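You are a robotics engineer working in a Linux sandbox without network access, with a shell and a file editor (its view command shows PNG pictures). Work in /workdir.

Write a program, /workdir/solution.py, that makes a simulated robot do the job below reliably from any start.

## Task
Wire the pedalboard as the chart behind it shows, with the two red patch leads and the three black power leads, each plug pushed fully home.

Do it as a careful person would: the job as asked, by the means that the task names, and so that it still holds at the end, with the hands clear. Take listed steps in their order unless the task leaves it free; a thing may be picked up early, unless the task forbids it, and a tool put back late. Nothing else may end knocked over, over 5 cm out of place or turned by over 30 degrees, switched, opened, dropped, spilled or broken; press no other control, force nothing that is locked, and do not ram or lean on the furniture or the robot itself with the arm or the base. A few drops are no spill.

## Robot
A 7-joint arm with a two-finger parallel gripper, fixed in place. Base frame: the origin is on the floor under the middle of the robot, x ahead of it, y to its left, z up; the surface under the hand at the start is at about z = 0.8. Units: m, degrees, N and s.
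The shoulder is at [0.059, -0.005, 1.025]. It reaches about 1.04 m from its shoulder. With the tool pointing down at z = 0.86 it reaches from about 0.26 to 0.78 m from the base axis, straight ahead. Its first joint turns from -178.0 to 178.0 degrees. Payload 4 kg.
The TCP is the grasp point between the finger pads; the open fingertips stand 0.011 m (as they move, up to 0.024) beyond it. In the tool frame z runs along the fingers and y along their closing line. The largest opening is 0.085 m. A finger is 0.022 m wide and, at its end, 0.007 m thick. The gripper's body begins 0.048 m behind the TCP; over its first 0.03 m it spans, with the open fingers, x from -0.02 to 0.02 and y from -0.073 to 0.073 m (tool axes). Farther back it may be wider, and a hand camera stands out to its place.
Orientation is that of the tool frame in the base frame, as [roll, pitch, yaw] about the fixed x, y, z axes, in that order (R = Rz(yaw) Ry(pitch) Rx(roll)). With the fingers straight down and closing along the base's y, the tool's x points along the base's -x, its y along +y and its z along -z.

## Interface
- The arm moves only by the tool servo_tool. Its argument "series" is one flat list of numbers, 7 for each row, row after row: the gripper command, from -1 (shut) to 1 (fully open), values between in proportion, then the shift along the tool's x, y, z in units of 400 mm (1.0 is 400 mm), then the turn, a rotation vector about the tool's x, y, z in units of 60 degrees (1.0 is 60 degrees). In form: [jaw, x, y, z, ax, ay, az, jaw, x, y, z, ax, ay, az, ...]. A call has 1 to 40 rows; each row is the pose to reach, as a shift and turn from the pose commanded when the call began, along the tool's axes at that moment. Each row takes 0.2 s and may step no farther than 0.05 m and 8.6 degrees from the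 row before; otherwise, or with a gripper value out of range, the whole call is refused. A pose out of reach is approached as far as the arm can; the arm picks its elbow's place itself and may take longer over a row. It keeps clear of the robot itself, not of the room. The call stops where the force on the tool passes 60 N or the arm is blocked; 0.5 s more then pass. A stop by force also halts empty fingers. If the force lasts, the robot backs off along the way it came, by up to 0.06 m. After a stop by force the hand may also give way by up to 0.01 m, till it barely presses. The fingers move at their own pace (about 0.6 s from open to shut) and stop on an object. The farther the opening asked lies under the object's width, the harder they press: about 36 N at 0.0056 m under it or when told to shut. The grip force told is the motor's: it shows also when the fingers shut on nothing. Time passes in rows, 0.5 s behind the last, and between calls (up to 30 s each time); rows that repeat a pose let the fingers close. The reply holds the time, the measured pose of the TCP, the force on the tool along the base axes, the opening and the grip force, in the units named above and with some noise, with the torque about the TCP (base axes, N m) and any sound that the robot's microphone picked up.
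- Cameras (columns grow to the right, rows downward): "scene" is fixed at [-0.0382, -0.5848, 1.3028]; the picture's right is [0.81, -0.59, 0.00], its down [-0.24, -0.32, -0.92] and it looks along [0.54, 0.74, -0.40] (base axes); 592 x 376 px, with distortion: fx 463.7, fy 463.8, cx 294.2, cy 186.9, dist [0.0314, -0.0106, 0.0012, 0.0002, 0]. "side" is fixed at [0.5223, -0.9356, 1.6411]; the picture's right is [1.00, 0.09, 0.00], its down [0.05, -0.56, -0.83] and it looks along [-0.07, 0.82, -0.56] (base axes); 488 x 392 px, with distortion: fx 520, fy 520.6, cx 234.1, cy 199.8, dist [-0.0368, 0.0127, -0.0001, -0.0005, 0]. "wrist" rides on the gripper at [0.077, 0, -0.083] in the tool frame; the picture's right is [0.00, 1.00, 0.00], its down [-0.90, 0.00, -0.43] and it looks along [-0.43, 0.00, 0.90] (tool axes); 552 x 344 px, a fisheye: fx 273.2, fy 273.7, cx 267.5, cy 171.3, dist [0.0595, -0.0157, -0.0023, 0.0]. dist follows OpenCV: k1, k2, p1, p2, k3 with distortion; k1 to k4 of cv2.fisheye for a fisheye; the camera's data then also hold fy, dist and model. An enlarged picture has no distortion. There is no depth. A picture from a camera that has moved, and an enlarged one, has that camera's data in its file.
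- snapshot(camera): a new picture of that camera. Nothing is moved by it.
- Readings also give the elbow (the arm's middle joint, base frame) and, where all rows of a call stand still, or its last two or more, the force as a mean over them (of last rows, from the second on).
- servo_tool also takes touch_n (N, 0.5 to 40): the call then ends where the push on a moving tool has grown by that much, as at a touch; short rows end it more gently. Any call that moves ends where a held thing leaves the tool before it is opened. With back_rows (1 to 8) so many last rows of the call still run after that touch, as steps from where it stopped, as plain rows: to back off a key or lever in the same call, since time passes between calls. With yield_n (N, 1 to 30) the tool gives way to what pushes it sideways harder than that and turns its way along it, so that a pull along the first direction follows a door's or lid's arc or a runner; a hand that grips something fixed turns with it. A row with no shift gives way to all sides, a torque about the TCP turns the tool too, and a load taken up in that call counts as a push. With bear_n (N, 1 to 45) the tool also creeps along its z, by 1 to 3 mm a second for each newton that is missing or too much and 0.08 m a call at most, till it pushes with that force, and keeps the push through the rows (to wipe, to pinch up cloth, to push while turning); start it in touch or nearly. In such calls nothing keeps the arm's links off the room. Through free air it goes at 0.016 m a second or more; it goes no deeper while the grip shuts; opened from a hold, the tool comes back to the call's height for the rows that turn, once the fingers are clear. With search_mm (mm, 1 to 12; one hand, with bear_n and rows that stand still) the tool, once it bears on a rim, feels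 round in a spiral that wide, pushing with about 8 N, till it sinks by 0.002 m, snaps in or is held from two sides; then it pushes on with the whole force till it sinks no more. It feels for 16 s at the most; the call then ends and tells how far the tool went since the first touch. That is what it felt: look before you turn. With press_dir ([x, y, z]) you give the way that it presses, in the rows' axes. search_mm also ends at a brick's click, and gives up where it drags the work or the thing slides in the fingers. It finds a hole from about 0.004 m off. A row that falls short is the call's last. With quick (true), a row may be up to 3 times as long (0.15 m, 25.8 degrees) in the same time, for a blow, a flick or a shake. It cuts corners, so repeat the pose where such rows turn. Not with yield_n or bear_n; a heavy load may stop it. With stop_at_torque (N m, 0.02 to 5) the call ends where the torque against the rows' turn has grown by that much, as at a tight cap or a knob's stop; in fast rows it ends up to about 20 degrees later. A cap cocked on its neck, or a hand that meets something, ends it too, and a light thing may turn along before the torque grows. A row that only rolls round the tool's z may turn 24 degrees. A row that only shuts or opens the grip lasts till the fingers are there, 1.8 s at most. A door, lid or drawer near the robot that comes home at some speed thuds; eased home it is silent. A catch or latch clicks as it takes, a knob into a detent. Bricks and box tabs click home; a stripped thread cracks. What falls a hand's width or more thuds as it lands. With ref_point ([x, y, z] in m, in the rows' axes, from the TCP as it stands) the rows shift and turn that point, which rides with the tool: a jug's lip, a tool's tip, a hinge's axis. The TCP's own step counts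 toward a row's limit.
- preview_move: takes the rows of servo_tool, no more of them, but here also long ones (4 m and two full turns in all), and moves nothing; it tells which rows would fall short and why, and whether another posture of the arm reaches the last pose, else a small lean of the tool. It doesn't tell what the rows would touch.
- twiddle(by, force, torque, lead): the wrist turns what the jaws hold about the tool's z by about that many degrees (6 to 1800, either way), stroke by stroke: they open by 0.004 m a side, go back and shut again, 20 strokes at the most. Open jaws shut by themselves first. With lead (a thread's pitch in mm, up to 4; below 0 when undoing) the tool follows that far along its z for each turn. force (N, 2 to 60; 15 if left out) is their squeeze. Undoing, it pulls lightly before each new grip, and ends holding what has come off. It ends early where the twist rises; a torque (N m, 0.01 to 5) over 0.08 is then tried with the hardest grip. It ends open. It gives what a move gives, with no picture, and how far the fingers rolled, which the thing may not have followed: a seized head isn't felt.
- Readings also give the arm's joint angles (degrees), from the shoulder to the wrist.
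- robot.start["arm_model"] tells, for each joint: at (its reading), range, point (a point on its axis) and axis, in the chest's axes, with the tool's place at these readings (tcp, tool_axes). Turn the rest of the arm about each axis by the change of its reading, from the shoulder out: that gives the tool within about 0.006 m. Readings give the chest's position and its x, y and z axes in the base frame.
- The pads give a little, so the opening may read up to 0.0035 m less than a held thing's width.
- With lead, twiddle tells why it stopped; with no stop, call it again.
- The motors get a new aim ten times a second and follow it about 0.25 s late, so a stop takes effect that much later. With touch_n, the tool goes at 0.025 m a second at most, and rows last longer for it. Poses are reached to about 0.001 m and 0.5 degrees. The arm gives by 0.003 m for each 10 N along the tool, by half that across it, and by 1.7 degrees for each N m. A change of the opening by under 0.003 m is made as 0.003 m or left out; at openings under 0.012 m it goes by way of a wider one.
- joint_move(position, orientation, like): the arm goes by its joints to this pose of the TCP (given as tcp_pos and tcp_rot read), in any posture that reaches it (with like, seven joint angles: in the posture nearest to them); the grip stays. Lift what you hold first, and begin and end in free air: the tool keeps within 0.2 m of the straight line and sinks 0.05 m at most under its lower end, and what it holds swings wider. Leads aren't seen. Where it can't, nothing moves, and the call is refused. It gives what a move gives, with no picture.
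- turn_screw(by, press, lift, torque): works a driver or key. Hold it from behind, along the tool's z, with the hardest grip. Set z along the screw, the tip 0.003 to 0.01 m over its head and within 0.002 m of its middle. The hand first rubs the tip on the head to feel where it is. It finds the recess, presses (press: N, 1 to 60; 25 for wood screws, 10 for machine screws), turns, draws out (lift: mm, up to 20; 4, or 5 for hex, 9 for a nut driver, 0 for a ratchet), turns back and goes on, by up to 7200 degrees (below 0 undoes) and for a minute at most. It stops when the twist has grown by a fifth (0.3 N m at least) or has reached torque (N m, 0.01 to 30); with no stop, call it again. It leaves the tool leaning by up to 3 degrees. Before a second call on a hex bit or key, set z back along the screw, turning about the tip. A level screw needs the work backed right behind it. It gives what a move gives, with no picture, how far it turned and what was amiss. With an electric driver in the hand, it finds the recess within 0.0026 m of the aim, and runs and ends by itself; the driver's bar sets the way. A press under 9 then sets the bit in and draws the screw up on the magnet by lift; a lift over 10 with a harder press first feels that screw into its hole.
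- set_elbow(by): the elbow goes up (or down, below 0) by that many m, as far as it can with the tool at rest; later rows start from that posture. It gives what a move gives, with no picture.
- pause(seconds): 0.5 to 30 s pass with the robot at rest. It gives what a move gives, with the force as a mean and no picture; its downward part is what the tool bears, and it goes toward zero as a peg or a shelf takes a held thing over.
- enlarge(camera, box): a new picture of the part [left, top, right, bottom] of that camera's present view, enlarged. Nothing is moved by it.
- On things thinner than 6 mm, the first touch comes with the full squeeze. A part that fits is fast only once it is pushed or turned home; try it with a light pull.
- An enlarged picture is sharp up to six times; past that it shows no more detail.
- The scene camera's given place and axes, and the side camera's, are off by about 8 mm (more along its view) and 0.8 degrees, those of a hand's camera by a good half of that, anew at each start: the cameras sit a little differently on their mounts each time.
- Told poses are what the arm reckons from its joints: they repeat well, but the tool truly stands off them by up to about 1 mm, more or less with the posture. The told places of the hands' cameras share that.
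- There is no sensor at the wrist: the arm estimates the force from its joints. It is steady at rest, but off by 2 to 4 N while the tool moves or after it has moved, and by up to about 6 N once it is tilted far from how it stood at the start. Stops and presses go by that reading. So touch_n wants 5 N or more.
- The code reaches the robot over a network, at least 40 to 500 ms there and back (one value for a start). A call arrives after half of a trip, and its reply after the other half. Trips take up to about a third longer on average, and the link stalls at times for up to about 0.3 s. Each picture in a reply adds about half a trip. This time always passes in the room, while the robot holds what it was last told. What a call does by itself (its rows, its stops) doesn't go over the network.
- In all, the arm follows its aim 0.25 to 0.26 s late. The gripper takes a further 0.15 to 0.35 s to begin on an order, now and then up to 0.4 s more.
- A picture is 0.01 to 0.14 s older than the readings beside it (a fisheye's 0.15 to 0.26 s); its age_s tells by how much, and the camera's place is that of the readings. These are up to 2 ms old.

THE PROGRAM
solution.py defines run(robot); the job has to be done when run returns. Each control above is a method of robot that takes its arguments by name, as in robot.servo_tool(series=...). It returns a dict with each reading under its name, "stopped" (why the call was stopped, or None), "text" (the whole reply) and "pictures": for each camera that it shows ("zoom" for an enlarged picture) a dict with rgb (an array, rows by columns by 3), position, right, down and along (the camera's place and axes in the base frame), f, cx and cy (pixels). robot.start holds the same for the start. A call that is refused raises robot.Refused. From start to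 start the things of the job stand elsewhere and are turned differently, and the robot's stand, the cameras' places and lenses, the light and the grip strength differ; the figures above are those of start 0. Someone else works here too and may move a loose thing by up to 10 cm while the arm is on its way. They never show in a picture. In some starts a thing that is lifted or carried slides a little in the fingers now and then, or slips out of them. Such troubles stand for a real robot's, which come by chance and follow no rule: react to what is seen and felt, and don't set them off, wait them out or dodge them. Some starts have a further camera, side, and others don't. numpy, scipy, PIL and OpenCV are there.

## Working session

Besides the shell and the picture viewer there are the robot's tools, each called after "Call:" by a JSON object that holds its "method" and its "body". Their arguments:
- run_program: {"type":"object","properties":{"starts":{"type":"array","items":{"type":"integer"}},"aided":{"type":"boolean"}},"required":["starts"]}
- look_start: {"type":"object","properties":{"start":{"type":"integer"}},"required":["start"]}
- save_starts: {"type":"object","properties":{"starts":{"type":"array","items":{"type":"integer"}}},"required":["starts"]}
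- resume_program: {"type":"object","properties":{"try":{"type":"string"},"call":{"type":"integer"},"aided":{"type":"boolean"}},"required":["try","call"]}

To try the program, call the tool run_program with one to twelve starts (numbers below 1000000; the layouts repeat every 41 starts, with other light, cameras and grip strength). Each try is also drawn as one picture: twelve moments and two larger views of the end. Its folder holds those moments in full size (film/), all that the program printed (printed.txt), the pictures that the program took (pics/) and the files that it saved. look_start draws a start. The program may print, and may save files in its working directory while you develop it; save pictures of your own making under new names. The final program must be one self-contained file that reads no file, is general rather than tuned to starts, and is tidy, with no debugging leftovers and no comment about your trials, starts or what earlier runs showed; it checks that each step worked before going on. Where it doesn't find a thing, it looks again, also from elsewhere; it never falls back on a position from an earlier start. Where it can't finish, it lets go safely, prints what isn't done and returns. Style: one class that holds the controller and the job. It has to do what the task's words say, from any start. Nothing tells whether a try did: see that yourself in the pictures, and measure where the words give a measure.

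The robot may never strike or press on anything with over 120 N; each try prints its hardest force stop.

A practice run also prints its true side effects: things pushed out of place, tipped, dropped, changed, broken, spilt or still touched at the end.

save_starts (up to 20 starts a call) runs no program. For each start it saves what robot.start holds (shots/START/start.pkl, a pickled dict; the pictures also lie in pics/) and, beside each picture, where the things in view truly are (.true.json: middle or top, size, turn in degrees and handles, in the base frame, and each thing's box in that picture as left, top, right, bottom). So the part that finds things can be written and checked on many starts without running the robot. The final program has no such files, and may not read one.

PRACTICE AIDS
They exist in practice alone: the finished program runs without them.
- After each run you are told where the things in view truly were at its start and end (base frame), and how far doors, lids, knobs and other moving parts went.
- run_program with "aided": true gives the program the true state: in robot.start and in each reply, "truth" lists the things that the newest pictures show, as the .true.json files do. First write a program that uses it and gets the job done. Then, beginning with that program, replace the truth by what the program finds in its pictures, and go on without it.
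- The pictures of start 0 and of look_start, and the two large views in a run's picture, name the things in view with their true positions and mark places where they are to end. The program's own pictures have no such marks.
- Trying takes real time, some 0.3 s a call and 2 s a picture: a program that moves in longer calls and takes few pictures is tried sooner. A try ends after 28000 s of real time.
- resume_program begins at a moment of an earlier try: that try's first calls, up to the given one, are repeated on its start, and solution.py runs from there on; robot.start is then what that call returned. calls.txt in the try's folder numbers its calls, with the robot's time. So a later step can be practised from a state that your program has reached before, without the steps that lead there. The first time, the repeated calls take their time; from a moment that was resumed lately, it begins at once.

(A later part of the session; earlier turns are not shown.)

```bash
cd /workdir && cat src/80_job.py src/70_insert.py src/tail.py
```

```text
    # ------------------------------------------------------------------ the job

    def half_plugged(self):
        """The filled and the empty socket of the lead that is in hand, or None."""
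        for _, first, second in self.chart:
            if (first in self.filled) != (second in self.filled):
                return (first, second) if first in self.filled else (second, first)
        return None

    def loose_plugs(self, view):
        """The plugs on the table, each with its partner. The last one of the lead in hand is marked."""
        found = []
        for colour in PLUGS:
            count = sum(SOCKET_COLOUR[index] == colour and index not in self.filled
                        for lead in self.chart for index in lead[1:])
            plugs = self.find_plugs(view, colour)[:count + 2] if count else []
            for plug in plugs:
                plug.lead = next((old.lead for old in self.remembered if old.colour == colour
                                  and np.linalg.norm(old.middle - plug.middle) < 0.012
                                  and abs(self.wrap(old.heading - plug.heading)) < 20), None)
            fixed = [self.plugged(self.half_plugged()[0])] if count % 2 else []
            self.pair_up(view, plugs + fixed)
            paired = [plug for plug in plugs if plug.partner is not None]
            paired += [self.guess_partner(plug) for plug in fixed if plug.partner is None]
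            for plug in plugs:
                if plug.partner is None and plug.score > 0.72 and len(paired) < count:
                    paired += [plug, self.guess_partner(plug)]
            for plug in paired:
                plug.is_last = bool(fixed) and plug.partner is fixed[0]
            found += paired
        for plug in found:
            plug.lead = plug.partner.lead if plug.is_last else min(id(plug), id(plug.partner))
        self.remembered = found
        return found

    def lies_under(self, view, plug, other):
        """Tells whether a plug's lead passes under another one's."""
        lines = [np.vstack([end.middle, end.cable, end.partner.middle]) for end in (plug, other)]
        lines = [cv2.resize(line, (3, 4 * len(line))) for line in lines]
        gaps = np.linalg.norm((lines[0][:, None] - lines[1])[..., :2], axis=2)
        for first, second in np.argwhere((gaps < 0.002) & (gaps == cv2.erode(gaps, np.ones((15, 15))))):
            if plug.colour != other.colour:
                line, at = (lines[0], first) if plug.colour == 'red' else (lines[1], second)
                redness = self.sample(view.mask['red'], self.view_pixels(view, line[max(at - 3, 0):at + 4]))
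                under = (redness.min() > 0.5) == (other.colour == 'red')
            else:
                # A plug holds its end of the cable up, so that end comes to lie on top.
                under = min(first, len(lines[0]) - first) > min(second, len(lines[1]) - second)
            if under:
                return True
        return False

    def enclosure(self, lead, plug):
        """How tightly the loop of a finished lead would enclose a plug."""
        left, right = SOCKET_Y[list(lead[1:])]
        x, y, _ = self.to_board(plug.middle)
        return np.clip(1 + min(left - y, y - right, x + 0.19) / 0.025, 0, 1) * 0.012 / (left - right) ** 2

    def cover_cost(self, lead, pair):
        """How much the loop of a finished lead would lie in the way of taking a pair of plugs."""
        left, right = SOCKET_Y[list(lead[1:])]
        angles, half = np.linspace(0, np.pi, 40), (left - right) / 2
        depth = np.sqrt(2 * (CABLE_LENGTH / np.pi) ** 2 - half ** 2)
        loop = np.column_stack([-0.04 - depth * np.sin(angles), right + half * (1 + np.cos(angles))])
        costs = []
        for plug in pair:
            points = self.to_board(np.vstack([plug.middle, plug.cable[:20]]))[:, :2]
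            gaps = np.linalg.norm(points[:, None] - loop, axis=2).min(1)
            weights = np.r_[1, np.linspace(0.6, 0, len(gaps) - 1)]
            costs.append((weights * np.exp(-(gaps / 0.025) ** 2)).max() + self.enclosure(lead, plug))
        # What would lie too badly can be drawn out of the way beforehand.
        return min(min(costs) + 0.5 * max(costs), 1.3)

    def order_cost(self, pairs, leads):
        """The least cost of wiring the leads of the chart with the pairs of plugs, over all orders."""
        if not pairs:
            return 0.0
        return min((self.step_cost(pair, lead, pairs, leads) for pair in pairs for lead in leads
                    if lead[0] == pair[0].colour), default=0.0)

    def step_cost(self, pair, lead, pairs, leads):
        """The least cost of all the wiring if it begins with this pair of plugs for this lead of the chart."""
        others = [other for other in pairs if other is not pair]
        way = abs(self.to_board(pair[0].middle)[1] - SOCKET_Y[list(lead[1:])].mean())
        cost = 20 * way ** 2 + self.order_cost(others, [other for other in leads if other is not lead])
        for other, _ in others:
            cost += other.cover[lead] + 2 * (other.lead in pair[0].under)
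            if (lead[0], other.colour) == ('black', 'red'):
                # A stiff patch lead is harder to draw out from under a loop than a limp power lead.
                cost += other.cover[lead] + 1
        return cost

    def choose(self, view, plugs):
        """The plug to begin the next lead with, its socket, and where its partner is to land."""
        pairs = [(plug, plug.partner) for plug in plugs if id(plug) < id(plug.partner)]
        leads = [lead for lead in self.chart if lead[1] not in self.filled]
        for pair in pairs:
            pair[0].cover = {lead: self.cover_cost(lead, pair) for lead in leads}
            pair[0].under = [other[0].lead for other in pairs
                             if other is not pair and self.lies_under(view, pair[0], other[0])]
        grasps = {id(plug): self.plan_grasp(plug, [view]).cost + 2 * self.failures_at(plug.middle)
                  + 5 * (plug.score == 0 or not self.can_face(plug)) for plug in plugs}
        options = []
        for pair, lead in product(pairs, leads):
            if pair[0].colour != lead[0]:
                continue
            later = self.step_cost(pair, lead, pairs, leads)
            for plug, (side, index) in product(pair, ((-1, lead[1]), (1, lead[2]))):
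                twisted = side * (plug.partner.middle - plug.middle) @ self.direction(plug.heading + 90) < 0
                cost, landing = later + grasps[id(plug)] + 1.5 * twisted, None
                partner = self.to_board(plug.partner.middle)
                if plug.colour == 'red':
                    landing = SOCKET_Y[index] + side * 0.18
                    spot = [-0.11, landing, 0.006]
                    cost += 3 * abs(landing - partner[1]) + 30 * max(abs(landing) - 0.29, 0)
                    cost += sum(np.exp(-(np.linalg.norm(self.to_board(other.middle) - spot) / 0.05) ** 2)
                                for other in plugs if other.lead != plug.lead)
                else:
                    span = np.hypot(partner[0] + 0.04, partner[1] - SOCKET_Y[index])
                    cost += 0.5 * min(grasps[id(plug.partner)], 3) + 5 * abs(span - 0.2)
                    cost += 5 * max(side * (SOCKET_Y[index] - partner[1]), 0)
                options.append((cost, plug, index, landing))
        return min(options, key=lambda option: option[0])[1:] if options else None

    def failures_at(self, point):
        """How often it has gone wrong at this place since the last plug went in."""
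        return sum(np.linalg.norm((point - spot)[:2]) < 0.025 for spot in self.bad_spots)

    def take(self, view, plug, index, tries):
        """Picks a plug up for a socket. Gives how it is held, or None; a plug that lies badly is moved instead."""
        if plug.is_last and plug.score == 0 and self.inside_seam(plug.middle) < -TABLE_LIP:
            self.haul_in(view, plug)
            return None
        self.set_opening(0.021)
        heading = self.turnable(plug.middle, self.hand_heading(plug.heading))
        self.move(self.within_reach([*plug.middle[:2], self.table + 0.2, heading, 0, 0]))
        measured = self.measure_plug(plug) if self.can_face(plug) else None
        if measured is None and self.can_face(plug) and tries == 0:
            return None
        held, failures = None, self.failures_at(plug.middle)
        if measured:
            plan = self.plan_grasp(*measured, index)
            nose, cable = self.nose_is_covered(*measured), len(self.crossings(view, plug, plug.cable[:20])) > 0
            trapped = nose or cable and self.is_enclosed(plug)
            # What has failed at a place is followed by the other way: taking the plug, or moving it by its cable.
            if plan.cost < 10 and plan.clutter < 0.12 + 0.08 * tries and failures != 2 and (failures or not trapped):
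                held = self.grasp(measured[0], plan)
        if held is None:
            self.shift(view, plug)
            return None
        held.way_out = []
        if nose or cable or failures:
            held.way_out = self.way_out(held, nose or failures > 0, self.is_enclosed(plug))
        return held

    def plug_in(self, view, plug, index, landing, tries):
        """Takes a plug from the table and puts it into a socket. Tells whether that worked."""
        held = self.take(view, plug, index, tries)
        if held is None:
            return False
        hole = self.line_up(held, index) if self.carry(held, index, landing) else None
        if hole is not None and self.insert(held, hole):
            self.filled[index] = plug.lead
            return True
        self.bad_spots.append(plug.middle)
        if self.holds(held):
            if self.to_board(self.pose)[0] > -0.1 and self.pose[2] < self.table + CLEAR_HEIGHT:
                self.move(np.r_[self.pose[:2], self.table + CLEAR_HEIGHT, self.pose[3:]],
                          step=0.005, touch_n=PULL_LIMIT)
            self.set_down(held.taken_at)
        else:
            self.let_go()
        return False

    def find_board(self):
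        """Finds the board roughly and turns the wrist over. Gives a picture of the wall behind the board."""
        pictures = self.robot.start['pictures']
        boards = (self.board_by_colour(pictures[name]) for name in ('scene', 'side', 'wrist') if name in pictures)
        board = next((board for board in boards if board is not None), None)
        self.turn_wrist_over(self.bearing(self.pose if board is None else board))
        for bearing in (0, 40, -40, 80, -80):
            if board is None and self.look_ahead(bearing):
                board = self.board_by_colour(self.snapshot())
        if board is None:
            raise Unfinished('the pedalboard was not found')
        self.board = board
        return self.snapshot()

    def prepare(self):
        """Finds the board, calibrates the hand camera and reads the chart."""
        wall = self.find_board()
        for aside in (0.0, 0.08, -0.08):
            self.take_working_posture(self.board_pose(-0.13, aside, 0.33, tilt=18.0))
            board = self.board_by_colour(self.snapshot())
            self.board, self.wrist_error = self.board if board is None else board, np.zeros(6)
            if self.calibrate():
                break
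        else:
            raise Unfinished('the sockets were not found')
        self.chart = self.read_chart(self.corrected(wall, self.wrist_error))
        for turn in (0, 12, -12, 24, -24):
            if not self.chart:
                self.take_working_posture(self.board_pose(-0.13, 0.0, 0.33, tilt=18.0))
                self.look_ahead(self.bearing(self.board) + turn)
                self.chart = self.read_chart(self.snapshot())
        if not self.chart:
            raise Unfinished('the chart could not be read')

    def next_step(self, view, plugs):
        """The plug to take next, its socket, and where its partner is to land; or None if none is seen."""
        if self.half_plugged():
            return next(((plug, self.half_plugged()[1], None) for plug in plugs if plug.is_last), None)
        return self.choose(view, plugs)

    def clear_place(self, view, plugs, plug, index):
        """Moves a lead whose plug the loop of the next one would enclose. Tells whether there was one."""
        lead = next(lead for lead in self.chart if index in lead[1:])
        others = [other for other in plugs if other.lead != plug.lead and self.enclosure(lead, other) > 1]
        if not others or self.half_plugged() or self.cleared.count(lead) == 3:
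            return False
        self.cleared.append(lead)
        self.make_way(view, max(others, key=lambda other: self.enclosure(lead, other)), lead)
        return True

    def wire(self):
        """Plugs the leads in one by one, looking anew before each plug."""
        tries = 0
        while len(self.filled) < 2 * len(self.chart) or not self.check_seats():
            if tries == MOST_TRIES:
                raise Unfinished('a plug could not be found, taken or pushed home')
            view = self.survey(aside=(0.0, 0.1, -0.1)[tries % 3])
            if tries % 4 == 3 and not self.check_seats():
                view = self.survey(aside=0.0)
            plugs = self.loose_plugs(view)
            step = self.next_step(view, plugs)
            if step is not None and self.clear_place(view, plugs, *step[:2]):
                continue
            if step is not None and self.plug_in(view, *step, tries):
                tries, self.bad_spots, self.tried_spots = 0, [], []
            else:
                tries += 1

    def do_job(self):
        """Does the job and leaves the hand open above the table. Prints what isn't done."""
        try:
            self.prepare()
            self.wire()
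        except (Unfinished, self.robot.Refused) as trouble:
            print(f'Stopped: {trouble}.')
            for colour, first, second in self.chart or []:
                if first not in self.filled or second not in self.filled:
                    print(f'Not done: the {colour} lead from {SOCKET_NAMES[first]} to {SOCKET_NAMES[second]}.')
            if not self.chart:
                print('Not done: no lead is plugged in.')
            if self.jaw < -0.9:
                self.set_down(np.r_[self.pose[:2], self.table + FINGER_REACH, self.pose[3], 0, 0])
        self.rise()
        self.set_opening(FULL_OPENING)
        self.move(np.r_[self.pose[:2], max(self.pose[2], self.table + 0.25), self.pose[3:]])

    # ------------------------------------------------------------------ plugging in

    def tip_pose(self, held, point):
        """The pose that has the held plug face the sockets, its tip at a point of the board frame."""
        pose = self.board_pose(*point, tilt=held.lean)
        pose[:3] -= self.rotation(pose) @ held.tip
        return pose

    def tip_depth(self, held):
        return self.to_board(self.pose[:3] + self.axes @ held.tip)[0]

    def holds(self, held):
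        return abs(self.reading['opening'] - held.opening) < 0.002

    def slide(self, start, goal, opening):
        """The last pose on the straight way to a goal that keeps the hand clear of the board."""
        for pose in np.linspace(start, goal, 11)[1:]:
            if self.hand_clearance(pose, opening) < 0.004 or self.reach_left(pose) < 0:
                break
            start = pose
        return start

    def way_out(self, held, back_out, enclosed):
        """Waypoints that bring a held plug out from under other cables.

        It goes up nose first and onward, so that what lies across its cable slides off behind. Before that it
        backs out from under what lies on its nose; in a narrow loop, which it would lift like a toggle, it turns
        along the loop instead and slides away from the bend.
        """
        turned = low = self.pose + [0, 0, 0.003, 0, 0, 0]
        if enclosed:
            turned = self.slide(low, np.r_[low[:3], self.board[2], 0, 0], held.opening)
            ahead = max(-0.11 - self.to_board(low)[0], 0) * self.direction(self.board[2])
            low = self.slide(turned, turned + np.r_[ahead, 0, 0, 0], held.opening)
        elif back_out:
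            back = (PLUGS[held.colour].grip + 0.01) * self.direction(low[3])
            low = self.slide(low, low - np.r_[back, 0, 0, 0], held.opening)
        onward = low[:3] + 0.1 * self.direction(low[3])
        onward -= max(self.to_board(onward)[0] + 0.06, 0) * self.direction(self.board[2])
        waypoints = [turned, low] + [np.r_[place[:2], self.table + height, low[3], tilt, 0] for place, height, tilt in (
            (low, CLEAR_HEIGHT, 25), (low, TRAVEL_HEIGHT, 40), (onward, 0.2, 45), (onward, 0.2, 0))]
        if self.half_plugged():
            waypoints = [self.within_tether(pose, CABLE_LENGTH) for pose in waypoints]
        return waypoints[:2] + [self.within_reach(pose) for pose in waypoints[2:]]

    def carry(self, held, index, landing):
        """Takes the held plug over the place in front of its socket, setting its partner down at a landing."""
        goal = self.tip_pose(held, [-FAR_STANDOFF, SOCKET_Y[index], 0])
        goal[2] = self.table + TRAVEL_HEIGHT
        waypoints = held.way_out or [np.r_[self.pose[:2], goal[2], self.pose[3:]]]
        high = np.r_[waypoints[-1][:2], self.table + 0.27, waypoints[-1][3], 0, 0]
        if landing is not None:
            waypoints += [self.within_reach(pose) for pose in (
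                high, self.board_pose(-0.1, landing, 0.34), self.board_pose(-0.1, landing, 0.27))]
        elif not self.half_plugged():
            # Turned high up, the cable twists instead of sweeping its other plug along.
            waypoints += [self.within_reach(pose) for pose in (high, np.r_[high[:3], goal[3], 0, 0])]
        for waypoint in waypoints + [goal]:
            self.move(waypoint, step=0.01, touch_n=PULL_LIMIT)
            if self.reading['stopped'] or not self.holds(held):
                return False
        return self.is_at(goal)

    def approach(self, held, point):
        """Brings the held plug's tip to a point, feeling its way, and lets the arm settle."""
        for _ in range(3):
            if self.move(self.tip_pose(held, point), step=0.005, touch_n=10):
                return self.move(self.tip_pose(held, point)) and self.holds(held)
            if np.linalg.norm(self.reading['force']) > PULL_LIMIT or not self.holds(held):
                break
        return False

    def line_up(self, held, index):
        """Lines the held plug up with its socket. Gives the hole's place in the board frame, or None."""
        hole = np.array([0, SOCKET_Y[index], SOCKET_HEIGHT])
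        if not self.approach(held, hole - [FAR_STANDOFF, 0, 0]):
            return None
        held.tip, held.lean = self.see_grip(self.look_at_grip(), held)
        free_length = -held.tip[0] - FINGER_WIDTH / 2
        if free_length < PLUGS[held.colour].shaft or not self.approach(held, hole - [STANDOFF, 0, 0]):
            return None
        picture = self.look_at_grip()
        pixel = self.find_sockets(picture, [index], 0.005).get(index)
        if pixel is not None:
            seen = self.project(picture, self.to_base(hole + np.vstack([np.zeros(3), 0.001 * np.eye(3)])))
            doubt = np.array([1.5, 1.0, 0.8])
            hole += 0.001 * doubt * (np.linalg.pinv((seen[1:] - seen[0]).T * doubt) @ (pixel - seen[0]))
        return hole

    def press(self, held, force, rows=7, twist=0.0, **options):
        """Pushes toward the board with a force, twisting the plug to and fro so that it doesn't bind."""
        rolls = twist * np.sin(np.pi / 2 * np.arange(1, rows + 1)) * (np.arange(rows) < rows - 1)
        way = self.axes.T @ self.direction(self.board[2])
        series = [value for roll in rolls for value in (self.jaw, 0, 0, 0, *(way * roll / 60))]
        self.note(self.robot.servo_tool(series=[float(value) for value in series], bear_n=force,
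                                        press_dir=way.tolist(), ref_point=held.tip.tolist(), **options))
        self.aim = self.pose

    def enter(self, held, hole):
        """Finds the hole with the plug's tip and slides the plug in as far as it goes lightly."""
        self.move(self.tip_pose(held, hole - [0.006, 0, 0]))
        self.move(self.tip_pose(held, hole + [PLUGS[held.colour].shaft - 0.003, 0, 0]), step=0.002, touch_n=5)
        self.press(held, 10)
        if not self.snapped and self.tip_depth(held) < hole[0] + 0.004:
            self.press(held, 10, rows=3, search_mm=4)
            self.press(held, 10)

    def push_home(self, held, force=10):
        """Pushes harder and harder till the plug snaps home, unless it is jammed or the board gives way."""
        shaft = PLUGS[held.colour].shaft
        while not self.snapped:
            force += 3
            least = 0.003 if force < 20 else max(shaft - 0.014, 0.003)
            if force > 31 or not (self.holds(held) and least < self.tip_depth(held) < shaft + 0.01):
                self.board_in_doubt = True
                return False
            self.press(held, force, twist=6)
        # The snap comes a little short of the seat.
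        self.press(held, force + 2, rows=4, twist=6)
        self.board_in_doubt |= self.tip_depth(held) > shaft + 0.0025
        return True

    def insert(self, held, hole):
        """Puts the lined-up plug into the hole and lets go, or draws it back. Tells whether it stays in."""
        self.snapped = False
        self.enter(held, hole)
        home = self.push_home(held)
        self.press(held, 2, rows=5)
        if not home:
            depth, ahead = self.tip_depth(held), np.r_[self.direction(self.board[2]), 0, 0, 0]
            start = self.pose
            self.move(start - (depth + FAR_STANDOFF) * ahead, step=0.002, touch_n=10)
            if depth < 0.004 or not self.holds(held) or self.tip_depth(held) < depth - 0.004:
                return False
            self.move(start)
        self.let_go()
        return True

    def reseat(self, index, gap):
        """Takes a plug that stands out of its socket and pushes it home."""
        plug = self.plugged(index)
        plug.middle -= gap * self.direction(plug.heading)
        shape = PLUGS[plug.colour]
        depth = shape.width / 2 - 0.0014
        pose = np.array([*self.along_plug(plug, shape.grip) + (FINGER_REACH - depth) * UP, plug.heading, 0, 0])
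        held = self.grasp(plug, SimpleNamespace(pose=pose, opening=shape.width + 0.009, depth=depth, lean=0))
        if held is not None:
            self.snapped = gap < 0.002
            self.press(held, 10)
            self.push_home(held, shape.push if self.snapped else 10)
            self.press(held, 2, rows=5)
            self.let_go()

    def check_seats(self):
        """Looks at the plugged sockets and sees to a plug that has come loose. Tells whether all was well."""
        self.rise()
        for pedal in range(4):
            sockets = [index for index in self.filled if index // 3 == pedal]
            middle = SOCKET_Y[3 * pedal + 1]
            self.set_opening(FULL_OPENING)
            if not sockets or not self.move(self.board_pose(-0.06, middle, 0.14)):
                continue
            picture = self.zoom(self.to_base([[x, middle + side * 0.045, SOCKET_HEIGHT]
                                              for x in (-0.07, 0.005) for side in (-1, 1)]))
            for index in sockets:
                gap = self.see_seat(picture, index)
                if gap is None and self.look_at_sockets([index], reach=0.004):
                    del self.filled[index]
                    return False
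                if gap is not None and gap > 0.0007 and self.reseated.count(index) < 2:
                    self.reseated.append(index)
                    self.reseat(index, gap)
                    return False
        return True

    def let_go(self):
        """Opens the fingers a little wider than what they hold and lifts them away."""
        self.work_fingers(max(self.reading['opening'] + 0.009, 0.017))
        self.rise()



def run(robot):
    PedalboardWiring(robot).do_job()
```

```bash
cd /workdir && cat src/60_grasp.py src/65_shift.py
```

```text
    # ------------------------------------------------------------------ picking a plug up

    def plugged(self, index):
        """A plug as it sits in a socket."""
        colour = SOCKET_COLOUR[index]
        middle = self.socket(index) - self.direction(self.board[2]) * PLUGS[colour].body / 2
        return SimpleNamespace(colour=colour, middle=middle, heading=self.board[2], pitch=0.0, score=1.0,
                               lead=self.filled.get(index))

    def survey(self, aside):
        """Looks at the whole table from above, so far to the left of its middle, and gives the view."""
        for _ in range(3):
            pose = self.board_pose(-0.12, 0.0, 0.31, tilt=4.0)
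            self.rise()
            self.set_opening(FULL_OPENING)
            self.move(pose)
            self.take_working_posture(pose)
            if not (self.board_has_moved() or self.board_in_doubt):
                break
            self.locate_board()
            self.board_in_doubt = False
        if aside:
            self.move(self.board_pose(-0.12, aside, 0.31, tilt=4.0))
        pictures = [self.zoom(self.to_base([[x, y + side * 0.15, 0] for x in (0.0, -0.3) for side in (-1, 1)]))
                    for y in (-0.3, 0.3, 0.0)]
        return self.table_view(pictures, self.to_base([-0.11, 0, 0.006]), self.board[2], (0.92, 0.42), 0.0008)

    def hand_heading(self, heading):
        """The same heading, counted the way round that the hand turns to it from the sockets."""
        return self.wrap(heading, self.board[2] + 20)

    def turnable(self, point, heading):
        """The nearest heading to which the wrist can turn over a point."""
        return np.clip(heading, self.bearing(point) - 160, self.bearing(point) + 195)

    def can_face(self, plug):
        heading = self.hand_heading(plug.heading)
        return self.turnable(plug.middle, heading) == heading

    def measure_plug(self, plug):
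        """Looks at a plug closely from two sides. Gives the plug and the two views, or None."""
        shape, heading = PLUGS[plug.colour], self.hand_heading(plug.heading)
        ahead, left = self.direction(heading), self.direction(heading + 90)
        spot = np.array([*plug.middle[:2], self.table + shape.width / 2])
        pictures, views, rays = [], [], []
        for side in (-1, 1):
            place = spot + 0.035 * ahead + 0.04 * side * left
            self.move(self.within_reach([*place[:2], self.table + TRAVEL_HEIGHT, heading, 0, 0]))
            pictures.append(self.zoom([spot + 0.055 * (a * ahead + b * left) for a in (-1, 1) for b in (-1, 1)]))
            views.append(self.table_view(pictures[-1:], spot, heading, (0.14, 0.14), 0.0004))
            plug = self.fit_plug(views[-1], plug.colour, spot, heading, 0.018, 22.5)
            if plug.score < 0.58:
                return None
            rays.append(plug.middle - views[-1].eye)
        shares = np.linalg.lstsq(np.column_stack([rays[0], -rays[1]]), views[1].eye - views[0].eye, rcond=None)[0]
        plug.middle = np.mean([view.eye + share * ray for view, share, ray in zip(views, shares, rays)], 0)
        plug = self.fit_outline(pictures, plug)
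        if plug.support < 0.35:
            return None
        if abs(plug.pitch) < 3:
            plug.pitch = 0.0
        resting = self.table + shape.width / 2 + shape.body / 2 * np.sin(np.radians(abs(plug.pitch)))
        if plug.middle[2] < resting + 0.002:
            ray = plug.middle - (views[0].eye + views[1].eye) / 2
            plug.middle = plug.middle + ray * (resting - plug.middle[2]) / ray[2]
        return plug, views

    def reach_left(self, pose):
        """How much farther from the shoulder the wrist could go."""
        wrist = pose[:3] - WRIST_TO_TCP * self.rotation(pose)[:, 2]
        return ARM_REACH - np.linalg.norm(wrist - self.shoulder())

    def within_reach(self, pose):
        """The pose, drawn toward the shoulder if the arm is too short for it."""
        pose = np.array(pose, float)
        while self.reach_left(pose) < 0.015:
            pose[:3] -= 0.005 * self.direction(self.bearing(pose))
        return pose

    def hand_clearance(self, pose, opening):
        """The least distance of the hand from the board and from the plugs that sit in it."""
        heights = np.array([0, 0.015, 0.03, 0.04, 0.051, 0.064, 0.078, 0.095])
        half_widths = np.array([0.007, 0.010, 0.016, 0.021, 0.031, 0.038, 0.044, 0.051]) + opening / 2
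        half_depths = np.array([0.011, 0.011, 0.014, 0.02, 0.02, 0.02, 0.02, 0.02])
        local = [[a * depth, b * width, FINGER_REACH - height]
                 for height, width, depth in zip(heights, half_widths, half_depths)
                 for a in (-1, 0, 1) for b in np.linspace(-1, 1, 9)]
        local += [[x, y, FINGER_REACH - 0.09] for x in (-0.058, 0.095) for y in (-0.03, 0, 0.03)]
        points = self.to_board(pose[:3] + np.array(local) @ self.rotation(pose).T)
        boxes = [([0, -BOARD_HALF_LENGTH, -1], [BOARD_DEPTH, BOARD_HALF_LENGTH, 0.031]),
                 ([0, -PEDALS_HALF_LENGTH, -1], [BOARD_DEPTH, PEDALS_HALF_LENGTH, 0.079]),
                 ([0.015, -PEDALS_HALF_LENGTH, -1], [BOARD_DEPTH, PEDALS_HALF_LENGTH, 0.093])]
        boxes += [([-0.04, SOCKET_Y[index] - 0.007, -1], [0, SOCKET_Y[index] + 0.007, SOCKET_HEIGHT + 0.007])
                  for index in self.filled]
        return min(np.linalg.norm(np.maximum(np.maximum(low - points, points - high), 0), axis=1).min()
                   for low, high in boxes)

    def clutter(self, views, point, heading, half_length, near, far):
        """How much of the two strips beside a point is taken up by leads."""
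        along, aside = np.meshgrid(np.linspace(-half_length, half_length, 13), np.linspace(near, far, 7))
        points = np.array([point + along.reshape(-1, 1) * self.direction(heading)
                           + aside.reshape(-1, 1) * self.direction(heading + side) for side in (-90, 90)])
        return 2 * np.mean([self.sample(view.leads, self.view_pixels(view, points)) for view in views])

    def crossings(self, view, plug, cable=()):
        """How far behind a plug's tip other cables lie across the plug or the given start of its cable."""
        shape = PLUGS[plug.colour]
        length = shape.shaft + shape.body + shape.boot
        corners = np.array([self.along_plug(plug, -0.006), self.along_plug(plug, length), *cable[1:]])
        marks = np.r_[-0.006, length + 0.006 * np.arange(len(corners) - 1)]
        distances = np.arange(marks[0], marks[-1], 0.001)
        points = np.column_stack([np.interp(distances, marks, column) for column in corners.T])
        left = np.cross(UP, np.gradient(points, axis=0))
        left *= (shape.width / 2 + 0.004) / np.linalg.norm(left, axis=1, keepdims=True)
        crossed = np.zeros(len(points), bool)
        for colour in PLUGS:
            mask, window = np.minimum(view.mask[colour], view.leads), 25 if colour == plug.colour else 61
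            on, *beside = self.sample(mask, self.view_pixels(view, points + np.multiply.outer([0, -1, 1], left)))
            both = np.minimum(*(cv2.dilate(values, np.ones(window)).ravel() for values in beside))
            crossed |= (both > 0.5) & (on > 0.5)
        return distances[crossed]

    def is_enclosed(self, plug):
        """Tells whether a plug lies within a narrow finished loop."""
        return any(self.enclosure(lead, plug) > 1 for lead in self.chart
                   if lead[1] in self.filled and lead[2] in self.filled)

    def nose_is_covered(self, plug, views):
        """Tells whether another cable lies across a plug's nose or along its body."""
        shape, other = PLUGS[plug.colour], 'black' if plug.colour == 'red' else 'red'
        body = np.array([[self.along_plug(plug, shape.shaft + along * shape.body)
                          + aside * shape.width * self.direction(plug.heading + 90)
                          for along in np.linspace(0.1, 0.9, 9)] for aside in np.linspace(-0.35, 0.35, 7)])
        return any((self.crossings(view, plug) < shape.grip + 0.005).any()
                   or self.sample(view.mask[other] * view.leads, self.view_pixels(view, body)).mean() > 0.1
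                   for view in views)

    def plan_grasp(self, plug, views, index=None):
        """The best way to take a plug, with a cost that is 0 if all is clear and 10 or more if there is no room."""
        shape, plans = PLUGS[plug.colour], []
        radius = shape.width / 2
        slants = [(0, 0), (0, 6), (0, -6), (0, 12), (0, -12), (8, 0), (15, 0), (8, 6), (8, -6)]
        if index is not None and self.reach_left(self.board_pose(-0.016, SOCKET_Y[index], 0.068)) < 0.04:
            # A hand that leans back reaches farther.
            slants = [slant for slant in slants if slant[0] > 0]
        for shift, gap in product(shape.grip_shifts, (0.005, 0.003)):
            point, opening = self.along_plug(plug, shape.grip + shift), shape.width + 2 * gap
            clutter = self.clutter(views, point, plug.heading, 0.012, radius + 0.0025, radius + gap + 0.008)
            for lean, roll in slants:
                pose = np.array([*point, self.hand_heading(plug.heading), plug.pitch + lean, roll])
                lowest = 0.0014 + np.sin(np.radians(np.abs(pose[4:]))) @ [0.011, opening / 2 + 0.007]
                depth = min(point[2] - self.table - lowest, radius - 0.0014)
                pose[:3] -= (FINGER_REACH - depth) * self.rotation(pose)[:, 2]
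                room = min(self.hand_clearance(pose, opening) - 0.004, self.reach_left(pose))
                cost = (6 * clutter + 20 * abs(shift) + 60 * (0.005 - gap) + 0.03 * (abs(roll) + lean)
                        + 40 * max(0.004 - room, 0) + 10 * (room < 0) + 10 * (depth < 0.001))
                plans.append(SimpleNamespace(pose=pose, opening=opening, lean=lean, depth=depth,
                                             clutter=clutter, cost=cost))
                if room > 0.004:
                    break
        return min(plans, key=lambda plan: plan.cost)

    def work_fingers(self, opening):
        self.set_opening(opening)
        return self.servo([self.aim] * 2)['opening']

    def pinch(self, plan, widths):
        """Lowers the open fingers as planned and shuts them. Tells whether they hold something that wide."""
        self.set_opening(plan.opening)
        if not self.move(np.r_[plan.pose[:2], self.table + TRAVEL_HEIGHT, plan.pose[3:]]):
            return False
        self.move(plan.pose + [0, 0, 0.008, 0, 0, 0], step=0.005, touch_n=10)
        if self.pose[2] < plan.pose[2] + 0.011:
            self.move(plan.pose, step=0.001, touch_n=6)
        if self.reading['stopped']:
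            self.move(self.pose + [0, 0, 0.0005, 0, 0, 0])
        if self.pose[2] - plan.pose[2] < plan.depth - 0.0015:
            if widths[0] < self.work_fingers(0.0) < widths[1]:
                return True
            self.work_fingers(plan.opening)
        self.rise()
        return False

    def grasp(self, plug, plan):
        """Takes a plug as planned. Gives how it is held, with its tip in the tool frame, or None."""
        width = PLUGS[plug.colour].width
        if not self.pinch(plan, (width - 0.0025, width + 0.001)):
            return None
        tip = self.axes.T @ (self.along_plug(plug, 0) - self.pose[:3]) * [1, 0, 1]
        return SimpleNamespace(colour=plug.colour, tip=tip, lean=plan.lean, opening=self.reading['opening'],
                               taken_at=self.pose)

    def rise(self):
        """Takes the empty hand up to where it is free to travel, opening wider while a cable holds it back."""
        top = self.within_reach(np.r_[self.pose[:2], self.table + TRAVEL_HEIGHT, self.pose[3:]])
        for opening in (0.035, 0.06, FULL_OPENING):
            start = self.pose
            if start[2] > top[2] - 0.005:
                return
            self.move(np.r_[start[:2], min(start[2] + 0.02, top[2]), start[3:]], top, step=0.005, touch_n=PULL_LIMIT)
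            if not self.reading['stopped']:
                return
            self.move(np.r_[self.pose[:2], max(self.pose[2] - 0.015, start[2]), top[3:]])
            self.work_fingers(opening)

    # ------------------------------------------------------------------ moving a plug to a better place

    def free_spot(self, view, plug):
        """A clear place on the table where a plug will stay, as a plug that lies there."""
        shape = PLUGS[plug.colour]
        free = (view.leads < 0.4).astype(np.uint8)
        own = self.view_pixels(view, [self.along_plug(plug, 0), *plug.cable[:25]]).round().astype(np.int32)
        cv2.polylines(free, [own[:2]], False, 1, int((shape.width + 0.006) / view.resolution))
        cv2.polylines(free, [own], False, 1, int((shape.cable + 0.005) / view.resolution))
        room = cv2.distanceTransform(free, cv2.DIST_L2, 5) * view.resolution
        x, y = (grid.ravel() for grid in np.meshgrid(np.arange(-0.19, -0.08, 0.005), np.arange(-0.32, 0.32, 0.005)))
        middles = self.to_base(np.column_stack([x, y, 0 * x + shape.width / 2]))
        costs = (10 * np.linalg.norm(middles - plug.middle, axis=1)
                 + 30 * np.maximum(0.05 - self.inside_seam(middles), 0)
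                 + 30 * np.maximum(np.linalg.norm((middles - self.shoulder())[:, :2], axis=1) - 0.68, 0))
        headings = self.board[2] + np.clip(self.hand_heading(plug.heading) - self.board[2], -100, 140) + 0 * x
        if plug.is_last:
            # A lead that is plugged in at one end rests in a wide bow; from a narrow one it springs shut.
            filled, empty = SOCKET_Y[list(self.half_plugged())]
            aside, side = y - filled, np.sign(empty - filled)
            if side * (self.to_board(plug.middle)[1] - filled) > -0.04:
                # Drawn across its own plugged end, the lead would wind round it.
                costs += 4 * (side * aside < 0)
            headings = self.board[2] + np.degrees(np.arctan2(0.75 * aside, x + 0.2))
            costs += 40 * np.maximum(shape.bow - np.abs(aside), 0) + 40 * np.maximum(np.hypot(aside, x) - 0.27, 0)
        else:
            # A free lead is drawn along; pushed back, its bend could go over the table's edge.
            costs += 15 * np.maximum((plug.middle - middles) @ self.direction(plug.heading), 0)
        ahead = np.column_stack([np.cos(np.radians(headings)), np.sin(np.radians(headings)), 0 * x])
        along = np.linspace(-0.025, max(shape.shaft + shape.body / 2, 0.025), 7)
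        gaps = self.sample(room, self.view_pixels(view, middles[:, None] + along[:, None] * ahead[:, None]))
        costs += 150 * np.maximum(0.026 - gaps[:, along < 0.026].min(1), 0) + 30 * np.maximum(0.04 - gaps.min(1), 0)
        for spot in self.bad_spots + self.tried_spots:
            costs += np.exp(-(np.linalg.norm(middles - spot, axis=1) / 0.03) ** 2)
        return SimpleNamespace(colour=plug.colour, middle=middles[costs.argmin()], heading=headings[costs.argmin()])

    def plan_cable_grasp(self, view, plug, spot=None, length=0.0):
        """The best way to take a plug's cable about so far behind it, to bring the plug to a spot; or None."""
        shape, plans, opening = PLUGS[plug.colour], [], 0.017
        crossings = self.crossings(view, plug, plug.cable)
        for count in range(2, min(40, len(plug.cable) - 2)):
            point, ahead = plug.cable[count], plug.cable[count - 2] - plug.cable[count + 2]
            heading = np.degrees(np.arctan2(ahead[1], ahead[0]))
            turn = self.wrap(spot.heading - heading) if spot else 0.0
            seen = self.sample(view.mask[plug.colour], self.view_pixels(view, plug.cable[count - 2:count + 3]))
            clutter = self.clutter([view], point, heading, 0.013, 0.006, 0.018)
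            if seen.mean() < 0.6 or clutter > 0.25 or self.inside_seam(point) < 0.004:
                continue
            behind = crossings - (shape.shaft + shape.body + shape.boot + 0.006 * count)
            back, miss = 0.02 + crossings[behind < 0].max(initial=0), abs(0.006 * count - length)
            cost = (8 * miss + 16 * max(miss - 0.11, 0) + 6 * clutter + 2 * ((0 < behind) & (behind < 0.05)).any()
                    + sum(np.exp(-(np.linalg.norm(point - bad) / 0.012) ** 2) for bad in self.bad_spots))
            for half_turn in (0, 180):
                pose = np.array([*point[:2], self.table + FINGER_REACH + 0.0003,
                                 self.hand_heading(heading + half_turn), 0, 0])
                room = min(self.hand_clearance(pose, opening) - 0.005, self.reach_left(pose))
                lost_turn = abs(self.turnable(spot.middle if spot else point, pose[3] + turn) - pose[3] - turn)
                if room > 0 and self.turnable(point, pose[3]) == pose[3]:
                    plans.append(SimpleNamespace(pose=pose, opening=opening, depth=0.004, point=point,
                                                 heading=heading, turn=turn, length=0.006 * count, back=back,
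                                                 cost=cost + lost_turn / 50 + abs(pose[3] - self.board[2]) / 900))
        return min(plans, key=lambda plan: plan.cost, default=None)

    def take_cable(self, view, plug, **wishes):
        """Takes a plug's cable. Gives the plan by which it did, or None."""
        plan = self.plan_cable_grasp(view, plug, **wishes)
        if plan is None or self.pinch(plan, (0.001, PLUGS[plug.colour].cable + 0.002)):
            return plan
        self.bad_spots.append(plan.point)
        return None

    def within_tether(self, pose, length):
        """The pose, drawn in so that so much cable stays slack between the fingers and the plugged end."""
        anchor = self.plugged(self.half_plugged()[0])
        shape = PLUGS[anchor.colour]
        offset = pose[:3] - FINGER_REACH * UP - self.along_plug(anchor, shape.shaft + shape.body + shape.boot)
        radius = np.sqrt(max((length - 0.03) ** 2 - offset[2] ** 2, 0.05 ** 2))
        return pose - np.r_[offset[:2] * max(1 - radius / np.linalg.norm(offset[:2]), 0), 0, 0, 0, 0]

    def set_down(self, pose):
        """Lowers what the fingers hold to the table at a pose, or short of it if it is held back, and lets go."""
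        for _ in range(2):
            if self.reading['stopped'] and self.to_board(self.pose)[0] < -0.03:
                # Going down slackens the cable that holds the hand back.
                self.move(np.r_[self.pose[:2], min(self.pose[2], self.table + CLEAR_HEIGHT), self.pose[3], 0, 0],
                          step=0.01)
            if self.move(np.r_[pose[:2], max(self.pose[2], pose[2]), pose[3:]], step=0.005, touch_n=PULL_LIMIT):
                break
        for _ in range(3):
            self.move(np.r_[self.aim[:2], pose[2] + 0.002, self.aim[3:]], step=0.005, touch_n=8)
            if self.pose[2] < pose[2] + 0.02 or self.reading['force'][2] > 6:
                break
        self.let_go()

    def shift(self, view, plug):
        """Draws a plug that can't be taken where it lies to a clear place, by its cable."""
        shape = PLUGS[plug.colour]
        self.bad_spots.append(plug.middle)
        spot = self.free_spot(view, plug)
        plan = self.take_cable(view, plug, spot=spot)
        if plan is None:
            return
        self.tried_spots.append(spot.middle)
        # Backing off first frees a plug from under the rail or another cable.
        raised = plan.pose + [0, 0, 0.004, 0, 0, 0]
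        backed = self.slide(raised, raised - np.r_[plan.back * self.direction(plan.heading), 0, 0, 0], plan.opening)
        lifted = backed + [0, 0, min(0.04 + 0.6 * plan.length, 0.11), 0, 0, 0]
        place = spot.middle - (shape.body / 2 + shape.boot + plan.length) * self.direction(spot.heading)
        goal = self.within_reach([*place[:2], plan.pose[2], self.turnable(place, plan.pose[3] + plan.turn), 0, 0])
        if plug.is_last:
            backed, lifted, goal = (self.within_tether(pose, CABLE_LENGTH - plan.length)
                                    for pose in (backed, lifted, goal))
        while self.hand_clearance(goal, plan.opening) < 0.006:
            goal[:3] -= 0.005 * self.direction(self.board[2])
        self.move(raised, backed, lifted, step=0.005, touch_n=PULL_LIMIT)
        self.set_down(goal)

    def make_way(self, view, plug, lead):
        """Draws a free lead back by its bend, till its plugs are clear of the place of another lead's loop."""
        left, right = SOCKET_Y[list(lead[1:])]
        ends = self.to_board([plug.middle, plug.partner.middle])[:, 1]
        if self.to_board(plug.cable[len(plug.cable) // 2])[1] > ends.mean():
            aside = left + 0.05 - ends.min()
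        else:
            aside = right - 0.05 - ends.max()
        plan = self.take_cable(view, plug, length=CABLE_LENGTH / 2)
        if plan is None:
            return
        x, y, _ = self.to_board(plan.point)
        goal = np.r_[self.to_base([min(x, -0.08), y + aside, 0])[:2], plan.pose[2:]]
        goal[:3] += max(0.035 - self.inside_seam(goal[:3]), 0) * self.seam[1]
        goal[3] = self.turnable(goal, goal[3])
        self.move(plan.pose + [0, 0, 0.025, 0, 0, 0], step=0.005, touch_n=PULL_LIMIT)
        self.set_down(self.within_reach(goal))

    def haul_in(self, view, plug):
        """Draws the last plug of a lead back up over the table's edge and lays the lead down in a bow."""
        filled, empty = SOCKET_Y[list(self.half_plugged())]
        side = np.sign(empty - filled)
        bend = SimpleNamespace(middle=self.to_base([-0.18, filled + side * 0.07, FINGER_REACH]),
                               heading=self.board[2] + side * 90)
        plan = self.take_cable(view, plug, spot=bend)
        if plan is None:
            return
        slack, heading = CABLE_LENGTH - plan.length, self.turnable(bend.middle, plan.pose[3] + plan.turn)
        height = max(FINGER_REACH + SOCKET_HEIGHT + slack - 0.05, TRAVEL_HEIGHT)
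        heights = height, min(height, FINGER_REACH + plan.length + 0.01)
        high, lower, low = (self.within_tether(np.r_[point, heading, 0, 0], slack) for point in (
            *self.to_base([[-0.09, filled + side * 0.05, z] for z in heights]), bend.middle))
        self.move(plan.pose + [0, 0, 0.04, 0, 0, 0], high, lower, low + [0, 0, 0.02, 0, 0, 0],
                  step=0.005, touch_n=PULL_LIMIT)
        self.set_down(low)
```

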